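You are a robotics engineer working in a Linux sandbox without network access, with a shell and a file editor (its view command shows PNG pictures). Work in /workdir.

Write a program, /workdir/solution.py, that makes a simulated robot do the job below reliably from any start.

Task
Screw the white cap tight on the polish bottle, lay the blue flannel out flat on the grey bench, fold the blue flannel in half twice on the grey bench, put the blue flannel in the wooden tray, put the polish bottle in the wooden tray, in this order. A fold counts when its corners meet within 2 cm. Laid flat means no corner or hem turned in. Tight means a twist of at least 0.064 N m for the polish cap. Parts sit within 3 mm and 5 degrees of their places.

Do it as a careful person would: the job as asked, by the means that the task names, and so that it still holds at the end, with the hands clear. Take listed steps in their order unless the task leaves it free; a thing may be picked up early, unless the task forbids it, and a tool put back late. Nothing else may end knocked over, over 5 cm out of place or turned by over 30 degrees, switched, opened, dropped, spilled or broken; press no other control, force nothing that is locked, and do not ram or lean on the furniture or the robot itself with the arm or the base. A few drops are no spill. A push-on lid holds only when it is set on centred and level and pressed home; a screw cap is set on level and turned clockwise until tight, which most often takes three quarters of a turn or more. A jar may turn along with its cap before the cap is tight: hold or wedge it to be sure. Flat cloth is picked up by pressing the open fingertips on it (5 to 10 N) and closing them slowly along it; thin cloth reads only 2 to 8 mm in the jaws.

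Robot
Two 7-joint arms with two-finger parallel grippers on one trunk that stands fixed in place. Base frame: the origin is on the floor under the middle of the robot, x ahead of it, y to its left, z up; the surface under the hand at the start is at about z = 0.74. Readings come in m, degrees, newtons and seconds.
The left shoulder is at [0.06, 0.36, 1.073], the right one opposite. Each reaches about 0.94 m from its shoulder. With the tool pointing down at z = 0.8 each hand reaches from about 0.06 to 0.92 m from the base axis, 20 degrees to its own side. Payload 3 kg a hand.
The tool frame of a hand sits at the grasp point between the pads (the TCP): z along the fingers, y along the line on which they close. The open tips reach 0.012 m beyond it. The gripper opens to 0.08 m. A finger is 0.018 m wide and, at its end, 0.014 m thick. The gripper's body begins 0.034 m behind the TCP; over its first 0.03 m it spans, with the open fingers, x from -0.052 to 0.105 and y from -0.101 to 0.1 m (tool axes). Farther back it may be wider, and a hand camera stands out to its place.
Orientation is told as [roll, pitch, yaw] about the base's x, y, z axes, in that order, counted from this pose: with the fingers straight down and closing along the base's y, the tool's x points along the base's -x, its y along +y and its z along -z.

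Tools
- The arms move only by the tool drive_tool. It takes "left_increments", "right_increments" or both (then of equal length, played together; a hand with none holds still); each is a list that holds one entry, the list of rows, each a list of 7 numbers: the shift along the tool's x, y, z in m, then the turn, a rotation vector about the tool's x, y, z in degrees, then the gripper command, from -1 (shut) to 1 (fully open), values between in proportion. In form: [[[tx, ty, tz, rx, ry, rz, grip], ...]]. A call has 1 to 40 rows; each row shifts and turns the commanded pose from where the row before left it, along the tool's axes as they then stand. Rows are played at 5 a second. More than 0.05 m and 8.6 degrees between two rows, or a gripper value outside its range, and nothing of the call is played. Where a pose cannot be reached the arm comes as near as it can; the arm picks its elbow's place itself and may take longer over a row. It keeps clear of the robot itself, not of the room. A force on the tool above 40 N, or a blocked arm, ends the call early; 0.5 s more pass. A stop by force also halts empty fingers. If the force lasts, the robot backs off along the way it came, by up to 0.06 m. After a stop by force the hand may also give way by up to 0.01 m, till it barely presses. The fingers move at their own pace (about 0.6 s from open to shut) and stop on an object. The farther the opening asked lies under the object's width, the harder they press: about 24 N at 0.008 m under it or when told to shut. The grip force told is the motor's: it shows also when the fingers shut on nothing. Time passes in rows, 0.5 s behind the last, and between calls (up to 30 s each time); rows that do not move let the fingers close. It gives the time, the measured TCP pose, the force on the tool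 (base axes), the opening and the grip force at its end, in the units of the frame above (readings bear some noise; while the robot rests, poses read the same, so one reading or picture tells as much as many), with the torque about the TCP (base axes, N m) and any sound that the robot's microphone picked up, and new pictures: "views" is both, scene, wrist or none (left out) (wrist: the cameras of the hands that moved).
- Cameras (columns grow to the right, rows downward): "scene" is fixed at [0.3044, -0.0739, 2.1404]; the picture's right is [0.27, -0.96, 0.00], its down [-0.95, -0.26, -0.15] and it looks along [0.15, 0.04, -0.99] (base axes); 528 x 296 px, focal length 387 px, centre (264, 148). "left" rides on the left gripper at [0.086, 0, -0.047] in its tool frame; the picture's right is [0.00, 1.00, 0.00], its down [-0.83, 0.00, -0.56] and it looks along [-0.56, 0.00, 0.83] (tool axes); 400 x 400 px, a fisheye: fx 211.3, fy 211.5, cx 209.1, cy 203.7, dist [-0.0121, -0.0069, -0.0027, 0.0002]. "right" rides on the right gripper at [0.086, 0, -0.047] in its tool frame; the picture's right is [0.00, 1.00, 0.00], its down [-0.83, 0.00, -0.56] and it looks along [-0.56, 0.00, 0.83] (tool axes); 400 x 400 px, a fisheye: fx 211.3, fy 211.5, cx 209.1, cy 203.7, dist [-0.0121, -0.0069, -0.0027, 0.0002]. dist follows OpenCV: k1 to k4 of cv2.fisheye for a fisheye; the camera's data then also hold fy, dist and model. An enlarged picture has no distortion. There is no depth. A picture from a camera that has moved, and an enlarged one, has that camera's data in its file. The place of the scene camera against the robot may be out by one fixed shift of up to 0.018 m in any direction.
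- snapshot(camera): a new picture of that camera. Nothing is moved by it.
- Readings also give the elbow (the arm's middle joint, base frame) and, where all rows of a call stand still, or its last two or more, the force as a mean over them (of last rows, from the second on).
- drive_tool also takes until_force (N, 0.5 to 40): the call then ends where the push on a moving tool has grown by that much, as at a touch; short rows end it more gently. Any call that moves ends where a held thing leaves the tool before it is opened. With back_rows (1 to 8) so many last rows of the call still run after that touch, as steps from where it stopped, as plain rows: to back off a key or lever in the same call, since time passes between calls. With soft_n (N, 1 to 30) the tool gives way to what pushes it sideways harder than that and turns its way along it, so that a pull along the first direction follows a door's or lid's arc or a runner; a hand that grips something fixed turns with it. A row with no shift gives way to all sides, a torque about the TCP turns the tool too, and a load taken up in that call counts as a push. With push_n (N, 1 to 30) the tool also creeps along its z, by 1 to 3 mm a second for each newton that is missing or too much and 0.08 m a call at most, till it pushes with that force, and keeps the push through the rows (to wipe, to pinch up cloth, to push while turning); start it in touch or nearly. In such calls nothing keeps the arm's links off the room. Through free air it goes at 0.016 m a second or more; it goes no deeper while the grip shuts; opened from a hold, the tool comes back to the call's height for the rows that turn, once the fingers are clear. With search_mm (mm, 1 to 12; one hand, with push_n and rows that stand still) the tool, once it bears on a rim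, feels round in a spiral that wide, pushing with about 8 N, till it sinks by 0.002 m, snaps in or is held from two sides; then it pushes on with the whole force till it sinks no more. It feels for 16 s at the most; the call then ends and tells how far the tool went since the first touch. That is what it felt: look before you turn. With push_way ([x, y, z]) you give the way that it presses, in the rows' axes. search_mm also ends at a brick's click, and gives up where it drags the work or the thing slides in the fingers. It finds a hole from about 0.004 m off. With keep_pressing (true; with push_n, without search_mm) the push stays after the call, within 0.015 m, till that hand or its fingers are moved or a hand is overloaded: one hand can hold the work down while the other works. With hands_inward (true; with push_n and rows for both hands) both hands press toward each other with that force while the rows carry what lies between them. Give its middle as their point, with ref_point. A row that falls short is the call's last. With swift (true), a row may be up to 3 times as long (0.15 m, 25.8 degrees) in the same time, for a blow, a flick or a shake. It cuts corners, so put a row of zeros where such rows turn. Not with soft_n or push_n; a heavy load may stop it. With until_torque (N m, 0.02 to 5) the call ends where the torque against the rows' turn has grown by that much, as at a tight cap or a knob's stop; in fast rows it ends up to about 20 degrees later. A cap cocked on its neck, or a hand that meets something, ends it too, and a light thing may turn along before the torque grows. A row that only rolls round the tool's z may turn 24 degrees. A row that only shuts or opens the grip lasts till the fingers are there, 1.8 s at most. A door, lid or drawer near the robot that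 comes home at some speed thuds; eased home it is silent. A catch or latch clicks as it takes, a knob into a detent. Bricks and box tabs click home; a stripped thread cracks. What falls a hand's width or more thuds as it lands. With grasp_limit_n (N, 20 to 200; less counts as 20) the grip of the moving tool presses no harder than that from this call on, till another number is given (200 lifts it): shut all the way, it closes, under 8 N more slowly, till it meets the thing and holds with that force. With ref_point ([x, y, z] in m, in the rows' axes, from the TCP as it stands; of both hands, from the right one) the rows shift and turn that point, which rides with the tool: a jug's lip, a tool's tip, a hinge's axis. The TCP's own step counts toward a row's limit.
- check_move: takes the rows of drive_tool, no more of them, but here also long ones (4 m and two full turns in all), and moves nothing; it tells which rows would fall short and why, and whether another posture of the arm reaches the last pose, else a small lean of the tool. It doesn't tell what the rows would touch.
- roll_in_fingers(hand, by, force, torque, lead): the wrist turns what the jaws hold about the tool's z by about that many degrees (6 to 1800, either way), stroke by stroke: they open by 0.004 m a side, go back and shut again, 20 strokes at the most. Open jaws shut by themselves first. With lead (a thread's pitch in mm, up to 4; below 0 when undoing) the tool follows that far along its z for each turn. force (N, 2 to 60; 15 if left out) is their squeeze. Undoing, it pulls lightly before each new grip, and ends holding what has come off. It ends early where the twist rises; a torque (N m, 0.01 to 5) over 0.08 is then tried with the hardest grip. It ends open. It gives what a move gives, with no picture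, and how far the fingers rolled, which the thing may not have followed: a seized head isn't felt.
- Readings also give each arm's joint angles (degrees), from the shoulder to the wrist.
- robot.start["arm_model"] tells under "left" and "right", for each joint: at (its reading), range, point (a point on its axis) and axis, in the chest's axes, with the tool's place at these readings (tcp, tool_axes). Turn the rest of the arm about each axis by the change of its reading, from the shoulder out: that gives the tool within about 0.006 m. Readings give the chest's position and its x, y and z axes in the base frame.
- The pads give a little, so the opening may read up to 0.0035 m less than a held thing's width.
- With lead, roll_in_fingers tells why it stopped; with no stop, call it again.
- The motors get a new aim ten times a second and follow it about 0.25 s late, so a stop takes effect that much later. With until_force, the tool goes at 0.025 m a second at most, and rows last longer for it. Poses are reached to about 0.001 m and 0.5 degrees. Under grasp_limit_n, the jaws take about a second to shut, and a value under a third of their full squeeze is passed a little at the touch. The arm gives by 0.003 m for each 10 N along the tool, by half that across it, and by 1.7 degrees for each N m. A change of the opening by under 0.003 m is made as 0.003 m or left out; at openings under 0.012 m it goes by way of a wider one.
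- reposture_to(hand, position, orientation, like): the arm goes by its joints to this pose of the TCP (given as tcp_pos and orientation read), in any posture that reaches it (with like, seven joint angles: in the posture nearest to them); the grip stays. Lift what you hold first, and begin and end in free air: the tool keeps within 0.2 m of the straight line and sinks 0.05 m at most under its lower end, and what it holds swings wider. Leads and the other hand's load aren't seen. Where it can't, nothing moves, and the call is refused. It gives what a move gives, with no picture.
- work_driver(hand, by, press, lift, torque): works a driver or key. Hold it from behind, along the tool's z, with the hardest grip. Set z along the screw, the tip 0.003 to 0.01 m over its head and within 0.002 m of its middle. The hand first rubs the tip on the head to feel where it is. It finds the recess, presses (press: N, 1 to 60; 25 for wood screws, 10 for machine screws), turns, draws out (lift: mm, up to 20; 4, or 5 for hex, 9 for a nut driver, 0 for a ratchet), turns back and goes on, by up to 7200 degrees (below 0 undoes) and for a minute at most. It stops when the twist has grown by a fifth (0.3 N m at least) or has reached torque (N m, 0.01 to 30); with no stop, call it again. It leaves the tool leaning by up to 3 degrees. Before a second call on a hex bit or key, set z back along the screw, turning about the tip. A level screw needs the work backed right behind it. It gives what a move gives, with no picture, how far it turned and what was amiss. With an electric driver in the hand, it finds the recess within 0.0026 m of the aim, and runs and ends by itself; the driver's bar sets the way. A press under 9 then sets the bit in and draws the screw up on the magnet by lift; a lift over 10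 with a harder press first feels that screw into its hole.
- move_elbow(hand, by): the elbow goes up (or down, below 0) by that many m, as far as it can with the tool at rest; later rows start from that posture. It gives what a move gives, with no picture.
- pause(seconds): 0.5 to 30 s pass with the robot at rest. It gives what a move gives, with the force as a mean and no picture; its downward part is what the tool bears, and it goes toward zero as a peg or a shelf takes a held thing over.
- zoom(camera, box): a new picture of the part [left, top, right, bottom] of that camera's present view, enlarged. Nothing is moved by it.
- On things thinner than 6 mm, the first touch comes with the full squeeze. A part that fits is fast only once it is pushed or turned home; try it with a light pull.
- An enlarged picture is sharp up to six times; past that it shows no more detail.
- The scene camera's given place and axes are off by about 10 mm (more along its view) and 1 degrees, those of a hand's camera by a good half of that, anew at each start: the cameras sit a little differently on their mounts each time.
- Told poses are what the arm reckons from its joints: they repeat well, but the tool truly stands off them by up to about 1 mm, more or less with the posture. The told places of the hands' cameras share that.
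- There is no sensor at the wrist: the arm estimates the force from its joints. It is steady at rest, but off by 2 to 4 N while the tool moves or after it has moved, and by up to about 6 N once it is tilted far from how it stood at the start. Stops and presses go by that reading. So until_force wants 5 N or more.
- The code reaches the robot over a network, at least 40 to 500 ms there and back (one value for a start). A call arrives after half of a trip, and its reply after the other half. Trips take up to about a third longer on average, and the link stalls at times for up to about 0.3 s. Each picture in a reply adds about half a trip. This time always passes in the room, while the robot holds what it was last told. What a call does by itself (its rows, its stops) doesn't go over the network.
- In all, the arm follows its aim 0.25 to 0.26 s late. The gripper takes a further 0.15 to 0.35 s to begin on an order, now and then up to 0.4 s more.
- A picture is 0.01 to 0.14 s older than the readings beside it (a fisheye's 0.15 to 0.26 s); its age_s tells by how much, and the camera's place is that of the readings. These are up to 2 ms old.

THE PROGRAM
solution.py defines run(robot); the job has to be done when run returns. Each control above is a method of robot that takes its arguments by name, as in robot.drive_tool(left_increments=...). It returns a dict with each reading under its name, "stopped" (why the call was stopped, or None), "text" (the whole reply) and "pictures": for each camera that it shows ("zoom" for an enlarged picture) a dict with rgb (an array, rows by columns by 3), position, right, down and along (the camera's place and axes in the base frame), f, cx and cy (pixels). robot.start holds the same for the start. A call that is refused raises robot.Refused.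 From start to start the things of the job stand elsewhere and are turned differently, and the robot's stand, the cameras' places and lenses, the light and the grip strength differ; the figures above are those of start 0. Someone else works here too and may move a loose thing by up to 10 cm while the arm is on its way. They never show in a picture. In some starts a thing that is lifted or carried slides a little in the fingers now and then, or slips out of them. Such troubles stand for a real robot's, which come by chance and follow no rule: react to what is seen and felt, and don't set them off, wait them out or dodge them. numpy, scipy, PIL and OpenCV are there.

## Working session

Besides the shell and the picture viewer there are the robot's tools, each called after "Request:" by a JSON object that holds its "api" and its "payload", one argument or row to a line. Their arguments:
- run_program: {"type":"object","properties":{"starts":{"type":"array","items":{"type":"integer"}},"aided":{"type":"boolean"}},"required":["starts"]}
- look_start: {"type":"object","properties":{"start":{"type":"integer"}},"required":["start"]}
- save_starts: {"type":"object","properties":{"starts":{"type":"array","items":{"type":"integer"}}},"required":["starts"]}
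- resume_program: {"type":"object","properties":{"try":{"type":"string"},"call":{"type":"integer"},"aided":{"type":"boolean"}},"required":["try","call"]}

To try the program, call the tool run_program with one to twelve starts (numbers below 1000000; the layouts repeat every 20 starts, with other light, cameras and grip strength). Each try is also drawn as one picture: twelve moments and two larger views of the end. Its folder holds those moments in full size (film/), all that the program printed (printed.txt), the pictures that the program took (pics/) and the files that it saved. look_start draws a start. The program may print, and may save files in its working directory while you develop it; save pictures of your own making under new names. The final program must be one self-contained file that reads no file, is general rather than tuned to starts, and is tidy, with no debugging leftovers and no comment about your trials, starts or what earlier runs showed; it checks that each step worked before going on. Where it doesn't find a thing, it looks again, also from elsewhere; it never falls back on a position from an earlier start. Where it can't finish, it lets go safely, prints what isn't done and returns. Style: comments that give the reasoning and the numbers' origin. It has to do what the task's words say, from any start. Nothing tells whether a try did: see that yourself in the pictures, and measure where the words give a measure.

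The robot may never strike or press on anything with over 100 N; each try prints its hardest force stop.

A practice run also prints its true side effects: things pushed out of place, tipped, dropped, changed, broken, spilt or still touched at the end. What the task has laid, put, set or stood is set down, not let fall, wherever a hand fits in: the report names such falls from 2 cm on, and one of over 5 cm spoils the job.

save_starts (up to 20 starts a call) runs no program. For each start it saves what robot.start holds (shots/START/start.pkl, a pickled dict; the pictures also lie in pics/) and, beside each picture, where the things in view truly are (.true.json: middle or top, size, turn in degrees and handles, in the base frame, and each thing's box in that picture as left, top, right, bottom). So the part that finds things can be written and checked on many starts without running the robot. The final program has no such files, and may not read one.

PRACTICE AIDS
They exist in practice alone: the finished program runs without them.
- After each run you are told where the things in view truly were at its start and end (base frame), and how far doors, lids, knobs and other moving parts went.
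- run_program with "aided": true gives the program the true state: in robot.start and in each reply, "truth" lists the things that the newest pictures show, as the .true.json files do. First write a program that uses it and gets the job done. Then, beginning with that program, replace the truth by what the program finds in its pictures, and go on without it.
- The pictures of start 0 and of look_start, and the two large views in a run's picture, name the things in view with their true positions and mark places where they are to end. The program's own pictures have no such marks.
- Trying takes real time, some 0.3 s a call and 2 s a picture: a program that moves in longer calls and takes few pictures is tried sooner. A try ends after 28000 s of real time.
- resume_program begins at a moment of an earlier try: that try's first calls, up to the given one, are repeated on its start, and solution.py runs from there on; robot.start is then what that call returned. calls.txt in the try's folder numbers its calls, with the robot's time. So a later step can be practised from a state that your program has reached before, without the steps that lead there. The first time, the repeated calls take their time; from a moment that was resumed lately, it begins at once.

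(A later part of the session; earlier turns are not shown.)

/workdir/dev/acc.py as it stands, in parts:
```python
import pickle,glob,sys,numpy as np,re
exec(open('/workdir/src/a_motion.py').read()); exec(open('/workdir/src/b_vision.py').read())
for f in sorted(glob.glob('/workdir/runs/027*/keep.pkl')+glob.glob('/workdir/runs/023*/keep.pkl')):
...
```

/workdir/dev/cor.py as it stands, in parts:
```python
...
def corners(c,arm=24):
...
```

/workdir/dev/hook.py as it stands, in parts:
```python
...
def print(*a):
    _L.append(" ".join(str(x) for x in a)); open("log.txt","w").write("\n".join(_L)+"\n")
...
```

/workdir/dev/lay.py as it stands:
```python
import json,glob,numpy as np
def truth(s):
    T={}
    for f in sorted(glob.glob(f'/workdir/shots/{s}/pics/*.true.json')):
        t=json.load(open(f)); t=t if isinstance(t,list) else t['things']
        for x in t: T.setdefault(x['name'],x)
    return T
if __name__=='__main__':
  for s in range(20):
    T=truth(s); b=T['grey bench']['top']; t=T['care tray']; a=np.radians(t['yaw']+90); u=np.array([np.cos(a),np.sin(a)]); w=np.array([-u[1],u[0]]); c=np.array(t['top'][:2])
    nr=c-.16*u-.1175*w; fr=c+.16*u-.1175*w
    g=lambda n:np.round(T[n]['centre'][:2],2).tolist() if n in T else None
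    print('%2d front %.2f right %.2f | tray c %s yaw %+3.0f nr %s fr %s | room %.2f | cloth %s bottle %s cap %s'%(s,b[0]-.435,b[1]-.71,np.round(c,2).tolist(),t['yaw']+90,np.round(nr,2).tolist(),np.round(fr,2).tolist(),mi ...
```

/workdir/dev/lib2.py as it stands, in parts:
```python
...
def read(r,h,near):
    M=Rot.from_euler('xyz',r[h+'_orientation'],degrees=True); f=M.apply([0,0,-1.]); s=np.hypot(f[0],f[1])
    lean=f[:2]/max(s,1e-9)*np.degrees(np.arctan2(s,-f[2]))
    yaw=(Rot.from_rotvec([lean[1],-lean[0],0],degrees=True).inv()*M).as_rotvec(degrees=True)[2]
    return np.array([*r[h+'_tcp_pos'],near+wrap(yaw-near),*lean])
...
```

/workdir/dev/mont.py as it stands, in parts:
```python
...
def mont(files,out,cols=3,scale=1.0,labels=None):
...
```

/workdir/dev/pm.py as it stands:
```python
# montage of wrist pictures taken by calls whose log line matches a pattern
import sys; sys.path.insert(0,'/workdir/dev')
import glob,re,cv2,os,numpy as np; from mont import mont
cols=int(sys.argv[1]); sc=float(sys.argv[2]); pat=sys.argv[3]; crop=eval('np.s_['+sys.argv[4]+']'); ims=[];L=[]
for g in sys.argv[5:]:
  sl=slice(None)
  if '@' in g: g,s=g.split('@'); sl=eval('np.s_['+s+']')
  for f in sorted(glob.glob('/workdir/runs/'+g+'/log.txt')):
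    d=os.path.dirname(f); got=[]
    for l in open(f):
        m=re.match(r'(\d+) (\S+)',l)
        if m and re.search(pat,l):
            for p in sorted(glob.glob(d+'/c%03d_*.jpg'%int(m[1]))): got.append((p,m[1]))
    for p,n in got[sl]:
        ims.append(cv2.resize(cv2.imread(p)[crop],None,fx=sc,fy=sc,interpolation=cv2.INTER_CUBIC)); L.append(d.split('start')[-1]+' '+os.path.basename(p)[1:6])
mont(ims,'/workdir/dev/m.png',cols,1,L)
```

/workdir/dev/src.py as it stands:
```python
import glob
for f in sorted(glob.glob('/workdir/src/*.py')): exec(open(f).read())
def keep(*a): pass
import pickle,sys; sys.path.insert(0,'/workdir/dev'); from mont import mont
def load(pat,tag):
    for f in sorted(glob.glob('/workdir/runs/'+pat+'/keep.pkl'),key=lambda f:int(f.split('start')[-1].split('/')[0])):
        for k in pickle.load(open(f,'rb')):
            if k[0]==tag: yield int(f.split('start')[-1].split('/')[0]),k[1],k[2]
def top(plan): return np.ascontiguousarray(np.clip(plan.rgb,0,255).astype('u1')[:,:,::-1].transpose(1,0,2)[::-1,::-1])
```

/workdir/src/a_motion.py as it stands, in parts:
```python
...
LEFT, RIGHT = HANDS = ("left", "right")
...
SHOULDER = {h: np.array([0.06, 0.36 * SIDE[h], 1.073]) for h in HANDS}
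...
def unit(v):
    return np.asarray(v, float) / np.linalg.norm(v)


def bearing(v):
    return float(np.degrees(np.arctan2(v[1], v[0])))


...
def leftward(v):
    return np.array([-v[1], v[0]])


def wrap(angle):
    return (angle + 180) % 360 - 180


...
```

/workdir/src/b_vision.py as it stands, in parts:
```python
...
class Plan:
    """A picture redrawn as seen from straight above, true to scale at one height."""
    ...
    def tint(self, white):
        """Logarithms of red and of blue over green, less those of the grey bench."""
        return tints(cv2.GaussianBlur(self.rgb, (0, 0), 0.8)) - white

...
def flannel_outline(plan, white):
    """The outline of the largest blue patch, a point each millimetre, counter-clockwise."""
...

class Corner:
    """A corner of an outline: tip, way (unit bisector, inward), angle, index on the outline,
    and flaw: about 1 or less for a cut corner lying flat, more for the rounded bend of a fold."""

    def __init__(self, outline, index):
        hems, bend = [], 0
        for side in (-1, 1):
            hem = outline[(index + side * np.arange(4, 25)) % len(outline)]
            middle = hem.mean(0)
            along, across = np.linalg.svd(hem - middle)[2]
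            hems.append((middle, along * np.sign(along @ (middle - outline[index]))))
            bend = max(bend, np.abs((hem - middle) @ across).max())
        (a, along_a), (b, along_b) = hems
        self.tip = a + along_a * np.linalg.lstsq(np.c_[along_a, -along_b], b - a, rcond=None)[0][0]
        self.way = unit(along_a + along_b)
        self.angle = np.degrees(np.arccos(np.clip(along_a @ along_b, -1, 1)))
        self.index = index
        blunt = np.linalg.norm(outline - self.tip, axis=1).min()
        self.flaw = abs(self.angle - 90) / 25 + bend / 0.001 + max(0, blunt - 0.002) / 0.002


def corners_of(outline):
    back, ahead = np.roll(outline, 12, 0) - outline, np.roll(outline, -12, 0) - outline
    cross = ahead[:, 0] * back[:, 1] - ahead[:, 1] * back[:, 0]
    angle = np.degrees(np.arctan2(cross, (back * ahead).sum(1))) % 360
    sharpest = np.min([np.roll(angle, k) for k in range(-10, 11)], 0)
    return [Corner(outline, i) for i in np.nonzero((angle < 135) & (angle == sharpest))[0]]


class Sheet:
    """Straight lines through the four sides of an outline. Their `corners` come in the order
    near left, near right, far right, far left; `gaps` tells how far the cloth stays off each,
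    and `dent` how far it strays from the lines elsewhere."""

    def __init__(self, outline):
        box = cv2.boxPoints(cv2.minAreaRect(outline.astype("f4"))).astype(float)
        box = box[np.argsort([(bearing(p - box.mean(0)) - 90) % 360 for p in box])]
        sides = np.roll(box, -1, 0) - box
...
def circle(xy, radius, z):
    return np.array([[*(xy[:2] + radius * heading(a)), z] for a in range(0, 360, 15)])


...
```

View /workdir/dev/m.png

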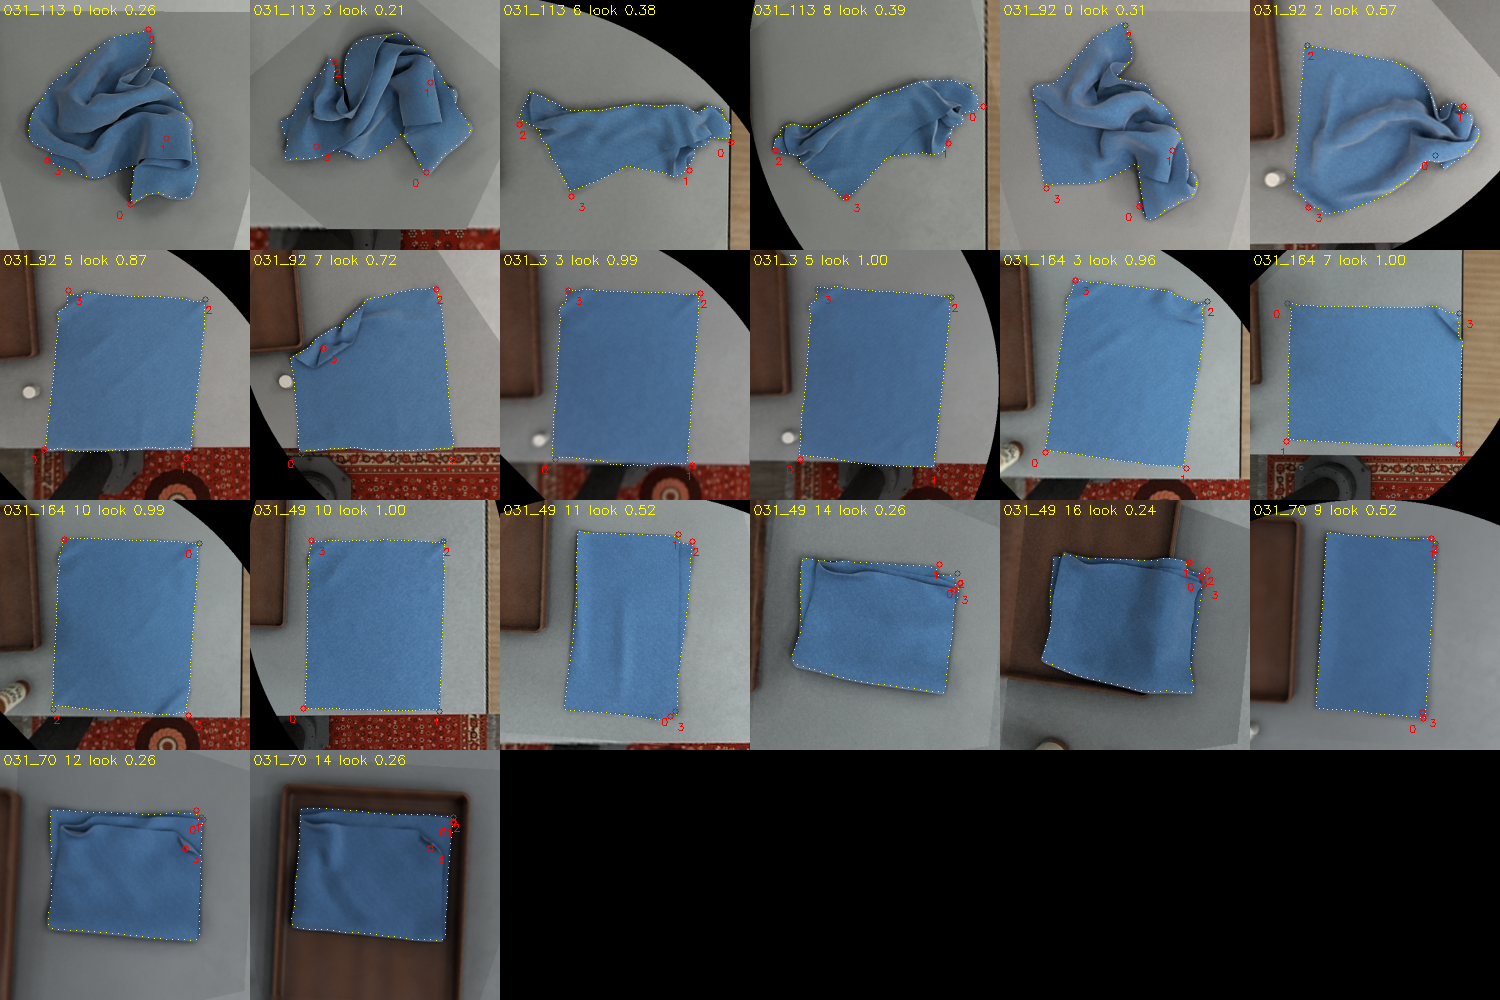

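```bash
cd /workdir; python3 dev/pm.py 4 0.95 'scoop|into_tray' '0:400,0:400' '031_start49@-4:' '031_start70@-4:'
```

```text
(no output)
```

View /workdir/dev/m.png

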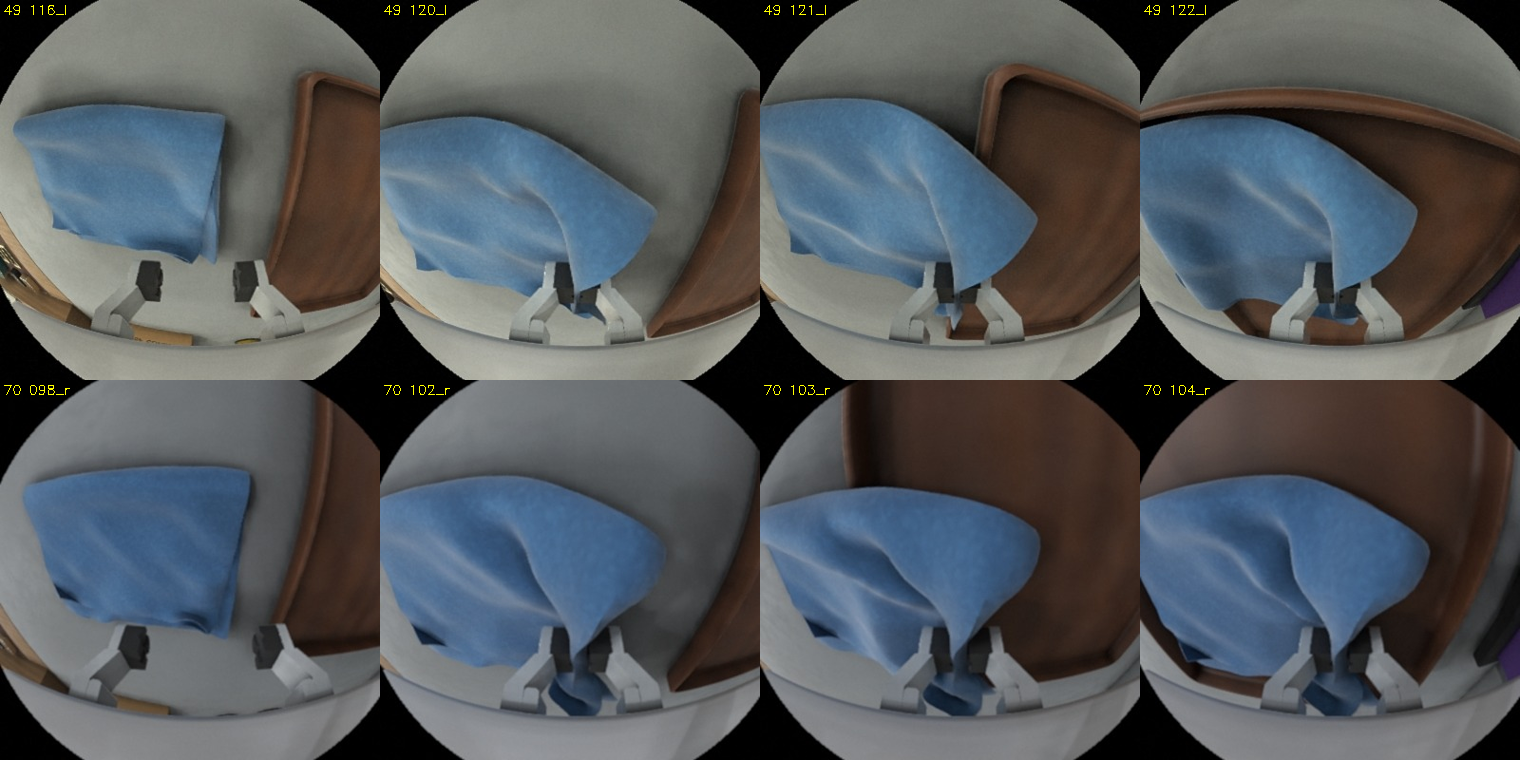

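```bash
cd /workdir; cat > dev/looks_all.py <<'EOF'
exec(open('/workdir/dev/src.py').read())
D=[]
for f in sorted(glob.glob('/workdir/runs/*/keep.pkl')):
    try: K=pickle.load(open(f,'rb'))
    except Exception as e: continue
    n=0
    for tag,th,T in K:
        if tag=='look' and 'blue flannel' in T and th[2] is not None:
            D.append((f.split('/')[-2],n,th[2],np.array(T['blue flannel']['own_corners']),T['blue flannel']['lies_open'],th[0],th[1])); n+=1
pickle.dump(D,open('/workdir/dev/looks.pkl','wb'))
print(len(D),sorted({int(d[0].split('start')[1])%20 for d in D if d[1]==0}))
EOF
python3 dev/looks_all.py; python3 - <<'EOF'
exec(open('/workdir/dev/src.py').read())
D=pickle.load(open('/workdir/dev/looks.pkl','rb'))
def local_gap(out,sh,k):
    c=sh.corners[k]; L=[]
    for o in (sh.corners[k-1],sh.corners[k-3]):
        a=unit(o-c); s,d=((out-c)@np.c_[a,leftward(a)]).T; m=(s>0.045)&(s<0.11)&(abs(d)<0.02)
        p=np.polyfit(s[m],d[m],1); L.append((c+leftward(a)*p[1],a+leftward(a)*p[0]))
    t=L[0][0]+L[0][1]*np.linalg.solve(np.c_[L[0][1],-L[1][1]],L[1][0]-L[0][0])[0]
    return np.linalg.norm(out-t,axis=1).min()
rows=[]
for name,n,out,C,op,_,_ in D:
    if op>0.93 and name>='025':
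        sh=Sheet(out)
        for k in range(4):
            i=np.argmin(np.linalg.norm(C[:,:2]-sh.corners[k],axis=1)); 
            sides=sorted([np.linalg.norm(C[i]-C[(i+j)%4]) for j in (1,3)]); short=np.hypot(max(0,.313-sides[0]),max(0,.392-sides[1]))
            try: lg=local_gap(out,sh,k)
            except Exception: lg=-1
            cs=min(corners_of(out),key=lambda c:np.linalg.norm(c.tip-sh.corners[k]))
            if k==3 or sh.gaps[k]>0.007: rows.append((k,round(1000*short),round(1000*sh.gaps[k]),round(1000*lg),round(cs.flaw,1),int(cs.angle)))
for k in range(4): print(k,' '.join('%d:%d/%d/%.1f'%r[1:5] for r in sorted(rows) if r[0]==k))
EOF
```

```text
272 [3, 4, 5, 7, 8, 9, 10, 12, 13, 14, 15, 17, 18]
0 
1 0:9/2/0.7 0:10/2/0.4 0:14/1/0.7 1:8/0/0.8 4:7/7/1.4 4:8/7/1.7 6:10/10/1.9
2 12:9/7/1.0 15:18/11/2.4 17:9/7/1.0 17:10/8/1.0 26:16/1/1.9 33:7/3/0.9
3 0:3/9/0.7 1:2/8/0.6 1:2/10/0.4 1:3/9/0.6 2:2/8/0.8 2:2/11/0.5 2:4/10/0.6 2:5/11/0.4 2:5/11/0.5 3:0/2/1.3 3:1/5/0.6 3:4/10/0.7 3:5/11/0.5 3:5/11/0.6 3:7/11/0.9 3:8/10/0.8 4:5/8/0.5 4:5/12/0.8 4:6/9/2.0 5:1/4/0.9 5:4/7/0.8 5:4/8/0.5 5:4/11/1.1 5:5/10/0.5 5:5/11/0.3 5:6/10/0.4 5:6/10/0.5 5:6/12/0.5 5:7/16/0.7 5:8/12/0.6 6:4/10/0.8 6:6/9/1.8 6:6/11/0.5 6:7/10/0.4 7:3/7/0.5 7:4/10/2.4 7:6/9/0.5 7:7/10/0.6 7:7/11/0.5 7:8/11/1.3 7:9/9/0.7 8:6/9/0.5 8:6/10/0.5 8:10/18/0.6 9:6/9/0.7 9:6/11/0.4 9:9/12/1.5 9:12/19/1.1 10:6/8/0.7 10:7/3/1.8 10:8/9/0.6 10:8/12/0.7 10:10/16/1.0 10:11/10/1.7 11:5/14/0.8 11:6/10/0.6 11:11/19/0.9 12:7/5/1.5 13:5/6/1.1 13:14/19/1.2 17:12/16/1.0 18:8/10/0.3 18:13/16/1.0 19:5/10/0.6 21:9/7/1.5 24:12/17/2.7 24:12/18/2.9 24:15/21/3.5 26:13/17/2.1 27:10/14/1.8 29:15/19/3.4 38:25/31/2.7 42:23/27/2.0 45:24/30/0.8 52:21/16/0.9 59:32/28/1.8 63:40/31/1.1
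```

```bash
cd /workdir; python3 - <<'EOF'
p='src/b_vision.py'; s=open(p).read()
old=s[s.index('def corners_of(outline):'):s.index('class Sheet:')]
new='''def corners_of(outline, arm=12, widest=135):
    """Where the outline bends outward by more than 45 degrees within `arm` millimetres."""
    back, ahead = np.roll(outline, arm, 0) - outline, np.roll(outline, -arm, 0) - outline
    cross = ahead[:, 0] * back[:, 1] - ahead[:, 1] * back[:, 0]
    angle = np.degrees(np.arctan2(cross, (back * ahead).sum(1))) % 360
    sharpest = np.min([np.roll(angle, k) for k in range(-arm, arm + 1)], 0)
    return [Corner(outline, i) for i in np.nonzero((angle < widest) & (angle == sharpest))[0]]


def holds_on(outline):
    """The places to pinch: corners, and also blunt bends, under which a corner is often tucked."""
    found = [c for c in corners_of(outline) if c.flaw < BLUNT]
    for bend in corners_of(outline, 40):
        tip = outline[bend.index]
        if all(np.linalg.norm(c.tip - tip) > 0.035 for c in found):
            bend.tip, bend.flaw = tip, BLUNT
            bend.way = unit(sum(unit(outline[(bend.index + k) % len(outline)] - tip) for k in (-40, 40)))
            found.append(bend)
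    return found


'''
s=s.replace(old,new).replace('class Corner:','BLUNT = 3.0      # the flaw from which a bend no longer passes for a corner\n\n\nclass Corner:')
open(p,'w').write(s)
EOF
cat > dev/pair.py <<'EOF'
exec(open('/workdir/dev/src.py').read())
import json,os
from lay import truth
D=pickle.load(open('/workdir/dev/looks.pkl','rb'))
S=[]
for s in range(20):
    st=pickle.load(open(f'/workdir/shots/{s}/start.pkl','rb')); T=truth(s); C=np.array(T['blue flannel']['own_corners']); p=st['pictures']['right']
    plan=Plan([p],C[:,:2].mean(0),0.22); t=plan.tint(0)[plan.seen]; g=t[(t[:,1]-t[:,0]<0.25)]; white=np.median(g,0)
    out=flannel_outline(plan,white)
    if out is not None: S.append(('s%d'%s,0,out,C,.3,plan.rgb.astype('u1'),plan.origin))
S+=[d for d in D if d[4]<0.8 and d[0].startswith('031') and (d[1]>0 or d[0]=='031_start113') and np.ptp(d[3][:,:2],axis=0).max()>0.1 and not 0.49<d[4]<0.53]
def choose(outline):
    best=[]
    H=holds_on(outline)
    for a in H:
        for b in H:
            chord=np.linalg.norm(a.tip-b.tip); askew=abs(wrap(bearing(b.tip-a.tip)+90))
            if chord<0.15 or askew>115: continue
            ccw=(a.index-b.index)%len(outline)*0.001; cw=len(outline)*0.001-ccw
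            for hem,flip in((ccw,0),(cw,1.5)):
                cost=a.flaw+b.flaw+askew/90+flip+12*(1-chord/hem)+max(0,0.26-hem,hem-0.33)/0.05
                best.append((cost,a,b,hem,chord,flip))
    return sorted(best,key=lambda b:b[0]),H
ims=[];L=[]
for name,n,out,C,op,rgb,org in S:
    B,H=choose(out); c,a,b,hem,chord,flip=B[0]
    nm=lambda h:'%d(%d,%.1f)'%(np.argmin(np.linalg.norm(C[:,:2]-h.tip,axis=1)),1000*np.linalg.norm(C[:,:2]-h.tip,axis=1).min(),h.flaw)
    print(name,n,nm(a),nm(b),'cost %.1f hem %.2f chord %.2f'%(c,hem,chord),'flip'*(flip>0),'| next',nm(B[1][1]),nm(B[1][2]),'%.1f'%B[1][0])
    im=np.ascontiguousarray(rgb[:,:,::-1].transpose(1,0,2)[::-1,::-1]); Hh,W=rgb.shape[:2]; px=lambda p:(int(Hh-(p[1]-org[1])*1000),int(W-(p[0]-org[0])*1000))
    for h in H: cv2.circle(im,px(h.tip),5,(0,255,255),2)
    cv2.arrowedLine(im,px(a.tip),px(b.tip),(0,255,0),2)
    for i,p in enumerate(C): cv2.putText(im,str(i),px(p),0,0.8,(0,0,255),2)
    ims.append(cv2.resize(im,(200,200),interpolation=cv2.INTER_AREA)); L.append(name.replace('start','')+' %d'%n)
mont(ims,'/workdir/dev/m.png',8,1,L)
EOF
python3 dev/pair.py
```

```text
s0 0 3(2,0.7) 2(2,1.8) cost 5.0 hem 0.31 chord 0.26  | next 2(2,1.8) 0(87,2.1) 5.9
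s1 0 2(4,0.2) 1(73,3.0) cost 6.0 hem 0.26 chord 0.22  | next 2(4,0.2) 1(46,3.0) 7.1
s2 0 3(20,0.7) 2(2,0.5) cost 4.9 hem 0.32 chord 0.24  | next 2(2,0.5) 0(79,3.0) 5.3
s3 0 3(11,0.6) 2(12,0.7) cost 4.0 hem 0.29 chord 0.24  | next 2(12,0.7) 0(105,3.0) 5.8
s4 0 3(0,0.7) 2(1,0.5) cost 3.5 hem 0.30 chord 0.25  | next 3(0,0.7) 2(62,2.3) 4.9
s5 0 3(8,1.0) 1(62,1.9) cost 5.2 hem 0.24 chord 0.23 flip | next 3(8,1.0) 2(10,3.0) 6.0
s6 0 3(52,3.0) 2(13,0.8) cost 5.4 hem 0.24 chord 0.22  | next 2(13,0.8) 0(84,3.0) 6.1
s7 0 3(7,0.7) 2(3,1.1) cost 5.1 hem 0.32 chord 0.24  | next 3(7,0.7) 0(4,0.8) 7.1
s8 0 3(9,1.0) 2(6,1.2) cost 5.8 hem 0.30 chord 0.22  | next 3(9,1.0) 2(101,2.7) 6.2
s9 0 2(6,0.6) 0(84,1.7) cost 3.7 hem 0.27 chord 0.26  | next 3(7,0.7) 2(6,0.6) 4.1
s10 0 3(8,0.8) 2(8,0.7) cost 4.3 hem 0.31 chord 0.25  | next 2(8,0.7) 1(132,2.1) 4.6
s11 0 3(51,1.5) 2(104,3.0) cost 7.8 hem 0.27 chord 0.21  | next 3(42,3.0) 2(27,2.1) 8.4
s12 0 3(9,0.7) 2(10,0.9) cost 4.1 hem 0.31 chord 0.26  | next 2(10,0.9) 1(79,3.0) 5.2
s13 0 3(47,3.0) 2(4,0.9) cost 6.0 hem 0.22 chord 0.20  | next 2(4,0.9) 1(79,3.0) 6.3
s14 0 3(10,0.7) 2(4,0.7) cost 4.3 hem 0.30 chord 0.25  | next 2(4,0.7) 0(89,3.0) 5.4
s15 0 3(50,3.0) 2(6,0.8) cost 5.3 hem 0.25 chord 0.23  | next 2(6,0.8) 0(0,0.7) 5.8
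s16 0 3(71,1.1) 1(71,1.6) cost 4.2 hem 0.19 chord 0.19  | next 3(40,2.0) 1(71,1.6) 8.0
s17 0 2(11,0.7) 0(85,1.3) cost 3.6 hem 0.27 chord 0.26  | next 3(1,0.8) 2(11,0.7) 4.2
s18 0 3(4,0.9) 2(8,0.5) cost 4.4 hem 0.31 chord 0.25  | next 2(8,0.5) 1(73,3.0) 5.4
s19 0 3(6,0.6) 2(4,0.5) cost 3.4 hem 0.30 chord 0.25  | next 2(4,0.5) 0(83,1.0) 3.4
031_start113 0 2(3,0.7) 0(80,2.1) cost 5.1 hem 0.26 chord 0.23  | next 3(46,3.0) 2(3,0.7) 5.6
031_start113 1 3(43,1.3) 1(78,1.3) cost 6.5 hem 0.30 chord 0.24 flip | next 2(31,3.0) 1(78,1.3) 7.6
031_start113 2 3(10,0.5) 2(67,1.1) cost 4.7 hem 0.24 chord 0.21  | next 2(13,0.7) 3(10,0.5) 5.3
031_start113 3 3(7,0.5) 0(11,0.9) cost 5.0 hem 0.35 chord 0.32 flip | next 2(6,0.7) 3(7,0.5) 5.4
031_start158 1 3(3,0.7) 2(1,0.3) cost 2.4 hem 0.31 chord 0.29  | next 2(1,0.3) 1(46,2.2) 4.3
031_start197 1 3(4,0.3) 2(1,0.5) cost 2.2 hem 0.31 chord 0.29  | next 2(1,0.5) 0(81,1.5) 5.0
031_start209 1 2(2,0.7) 0(82,1.4) cost 4.1 hem 0.29 chord 0.26  | next 3(3,1.0) 2(2,0.7) 4.3
031_start27 1 3(7,0.6) 2(7,0.7) cost 2.1 hem 0.31 chord 0.31  | next 2(7,0.7) 3(7,0.6) 4.0
031_start49 1 2(6,0.9) 0(81,1.3) cost 4.3 hem 0.30 chord 0.27  | next 3(4,1.3) 2(6,0.9) 4.8
031_start70 1 3(2,0.7) 2(4,0.3) cost 2.1 hem 0.31 chord 0.30  | next 2(4,0.3) 3(2,0.7) 4.1
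031_start92 1 3(44,2.1) 2(5,1.2) cost 4.3 hem 0.27 chord 0.27  | next 3(1,2.7) 2(5,1.2) 5.4
031_start92 3 3(69,1.2) 2(6,1.1) cost 3.4 hem 0.35 chord 0.33  | next 2(6,1.1) 1(25,1.8) 3.8
```

View /workdir/dev/m.png

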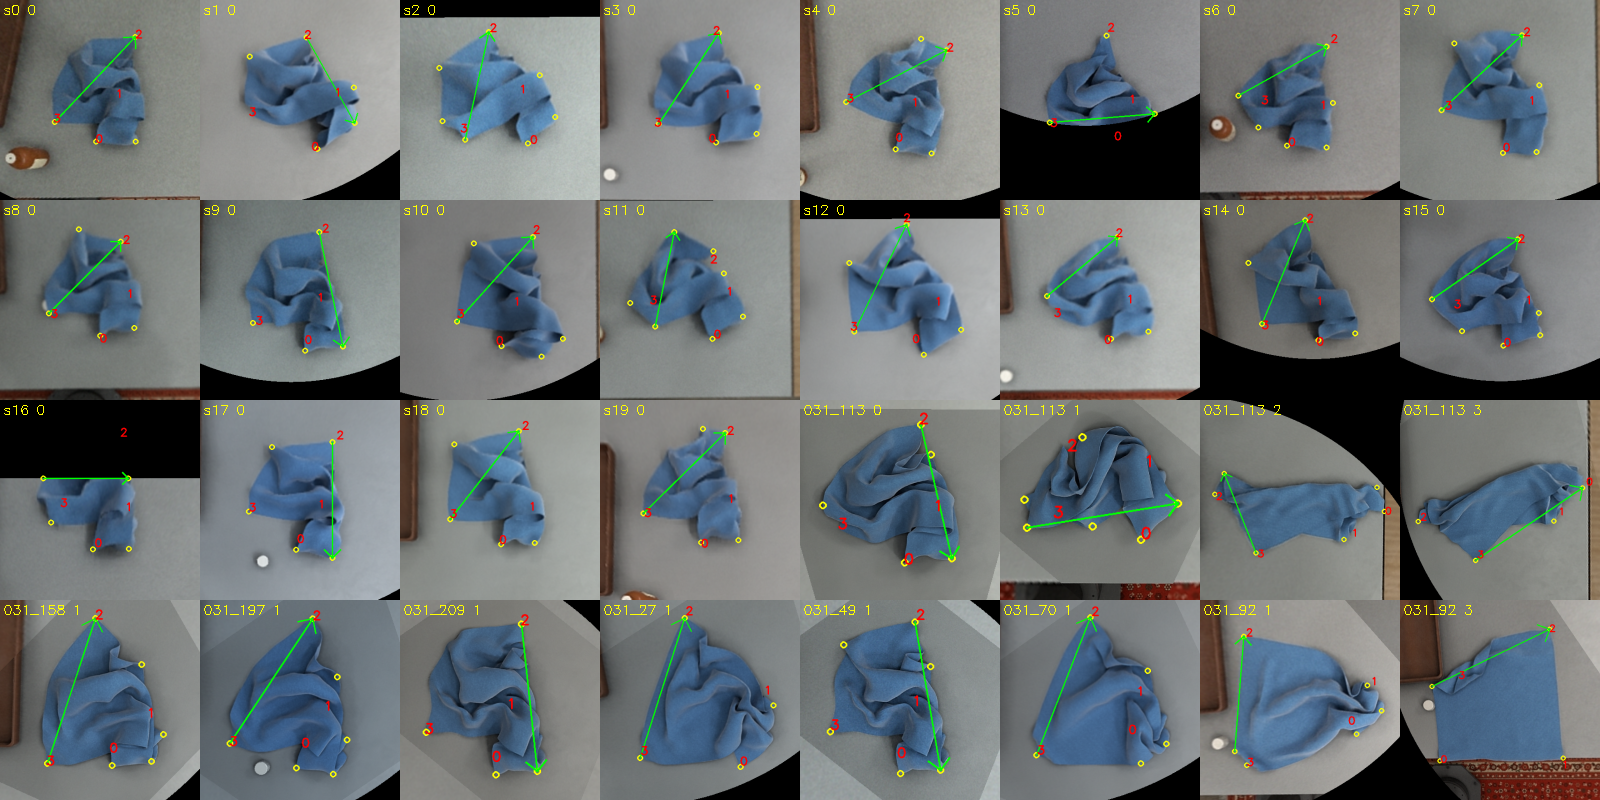

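```bash
cd /workdir; python3 - <<'EOF'
p='src/b_vision.py'; s=open(p).read()
s=s.replace('''    """The places to pinch: corners, and also blunt bends, under which a corner is often tucked."""
    found = [c for c in corners_of(outline) if c.flaw < BLUNT]
    for bend in corners_of(outline, 40):
''','''    """The places to pinch: corners, blunt bends, under which a corner is often tucked, and
    the place that the left hand reaches best."""
    found = [c for c in corners_of(outline) if c.flaw < BLUNT]
    nearest = np.linalg.norm(outline - SHOULDER[LEFT][:2], axis=1).argmin()
    for bend in corners_of(outline, 40) + [Corner(outline, nearest)]:
''').replace('''            bend.way = unit(sum(unit(outline[(bend.index + k) % len(outline)] - tip) for k in (-40, 40)))
''','''            bend.way = leftward(unit(outline[(bend.index + 25) % len(outline)] - outline[bend.index - 25]))
''')
open(p,'w').write(s)
p='dev/pair.py'; s=open(p).read()
s=s.replace("cost=a.flaw+b.flaw+askew/90+flip+12*(1-chord/hem)+max(0,0.26-hem,hem-0.33)/0.05","cost=a.flaw+b.flaw+askew/90+flip+8*(1-chord/hem)+max(0,0.26-hem,hem-0.33)/0.05+np.linalg.norm(a.tip-SHOULDER[LEFT][:2])/0.05").replace("flip in((ccw,0),(cw,1.5))","flip in((ccw,0),(cw,2))")
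open(p,'w').write(s)
EOF
python3 dev/pair.py | cut -c1-110
```

```text
s0 0 3(2,0.7) 2(2,1.8) cost 18.4 hem 0.31 chord 0.26  | next 3(2,0.7) 0(87,2.1) 21.1
s1 0 3(9,3.0) 2(4,0.2) cost 21.4 hem 0.27 chord 0.21  | next 2(4,0.2) 1(73,3.0) 24.9
s2 0 3(20,0.7) 2(2,0.5) cost 19.2 hem 0.32 chord 0.24  | next 3(45,3.0) 2(2,0.5) 20.4
s3 0 3(11,0.6) 2(12,0.7) cost 17.7 hem 0.29 chord 0.24  | next 3(11,0.6) 0(105,3.0) 21.7
s4 0 3(0,0.7) 2(1,0.5) cost 17.4 hem 0.30 chord 0.25  | next 3(0,0.7) 2(62,2.3) 19.1
s5 0 3(8,1.0) 2(10,3.0) cost 17.4 hem 0.26 chord 0.23  | next 3(8,1.0) 1(62,1.9) 17.4
s6 0 3(52,3.0) 2(13,0.8) cost 20.1 hem 0.24 chord 0.22  | next 3(52,3.0) 2(13,0.8) 21.7
s7 0 3(7,0.7) 2(3,1.1) cost 20.2 hem 0.32 chord 0.24  | next 3(7,0.7) 0(4,0.8) 22.7
s8 0 3(9,1.0) 2(6,1.2) cost 14.4 hem 0.30 chord 0.22  | next 3(9,1.0) 2(101,2.7) 15.6
s9 0 3(7,0.7) 2(6,0.6) cost 17.7 hem 0.30 chord 0.25  | next 3(7,0.7) 0(84,1.7) 20.9
s10 0 3(8,0.8) 2(8,0.7) cost 19.9 hem 0.31 chord 0.25  | next 3(8,0.8) 2(131,1.9) 21.8
s11 0 3(51,1.5) 2(104,3.0) cost 21.9 hem 0.27 chord 0.21  | next 3(42,3.0) 2(27,2.1) 22.3
s12 0 3(9,0.7) 2(10,0.9) cost 19.9 hem 0.31 chord 0.26  | next 3(9,0.7) 3(147,2.0) 22.3
s13 0 3(47,3.0) 2(4,0.9) cost 20.4 hem 0.22 chord 0.20  | next 3(10,3.0) 2(4,0.9) 20.5
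s14 0 3(10,0.7) 2(4,0.7) cost 17.2 hem 0.30 chord 0.25  | next 3(147,2.7) 2(4,0.7) 21.1
s15 0 3(50,3.0) 2(6,0.8) cost 17.1 hem 0.25 chord 0.23  | next 3(54,2.0) 2(6,0.8) 18.5
s16 0 3(71,1.1) 1(71,1.6) cost 23.8 hem 0.19 chord 0.19  | next 3(40,2.0) 1(71,1.6) 25.2
s17 0 3(1,0.8) 2(11,0.7) cost 18.2 hem 0.29 chord 0.24  | next 3(1,0.8) 0(85,1.3) 21.4
s18 0 3(4,0.9) 2(8,0.5) cost 18.5 hem 0.31 chord 0.25  | next 3(4,0.9) 2(152,2.4) 21.1
s19 0 3(6,0.6) 2(4,0.5) cost 18.9 hem 0.30 chord 0.25  | next 3(6,0.6) 2(53,2.0) 20.2
031_start113 0 3(46,3.0) 2(3,0.7) cost 19.8 hem 0.23 chord 0.21  | next 3(4,3.0) 2(3,0.7) 20.3
031_start113 1 3(43,1.3) 1(78,1.3) cost 19.2 hem 0.30 chord 0.24 flip | next 3(43,1.3) 0(2,2.0) 20.5
031_start113 2 3(10,0.5) 2(67,1.1) cost 19.2 hem 0.24 chord 0.21  | next 3(10,0.5) 0(7,1.3) 20.5
031_start113 3 2(6,0.7) 3(7,0.5) cost 19.6 hem 0.18 chord 0.17 flip | next 3(7,0.5) 0(11,0.9) 19.6
031_start158 1 3(3,0.7) 2(1,0.3) cost 15.9 hem 0.31 chord 0.29  | next 3(3,0.7) 1(46,2.2) 20.3
031_start197 1 3(4,0.3) 2(1,0.5) cost 15.5 hem 0.31 chord 0.29  | next 3(4,0.3) 0(81,1.5) 19.2
031_start209 1 3(3,1.0) 2(2,0.7) cost 18.1 hem 0.31 chord 0.25  | next 3(3,1.0) 0(82,1.4) 21.1
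031_start27 1 3(7,0.6) 2(7,0.7) cost 15.6 hem 0.31 chord 0.31  | next 3(7,0.6) 0(4,0.4) 17.8
031_start49 1 3(4,1.3) 2(6,0.9) cost 18.4 hem 0.30 chord 0.25  | next 3(4,1.3) 0(81,1.3) 21.1
031_start70 1 3(2,0.7) 2(4,0.3) cost 15.5 hem 0.31 chord 0.30  | next 3(2,0.7) 0(80,3.0) 20.1
031_start92 1 3(44,2.1) 2(5,1.2) cost 17.4 hem 0.27 chord 0.27  | next 3(1,2.7) 2(5,1.2) 18.4
031_start92 3 0(4,0.9) 3(69,1.2) cost 16.2 hem 0.19 chord 0.19  | next 0(4,0.9) 1(25,1.8) 16.2
```

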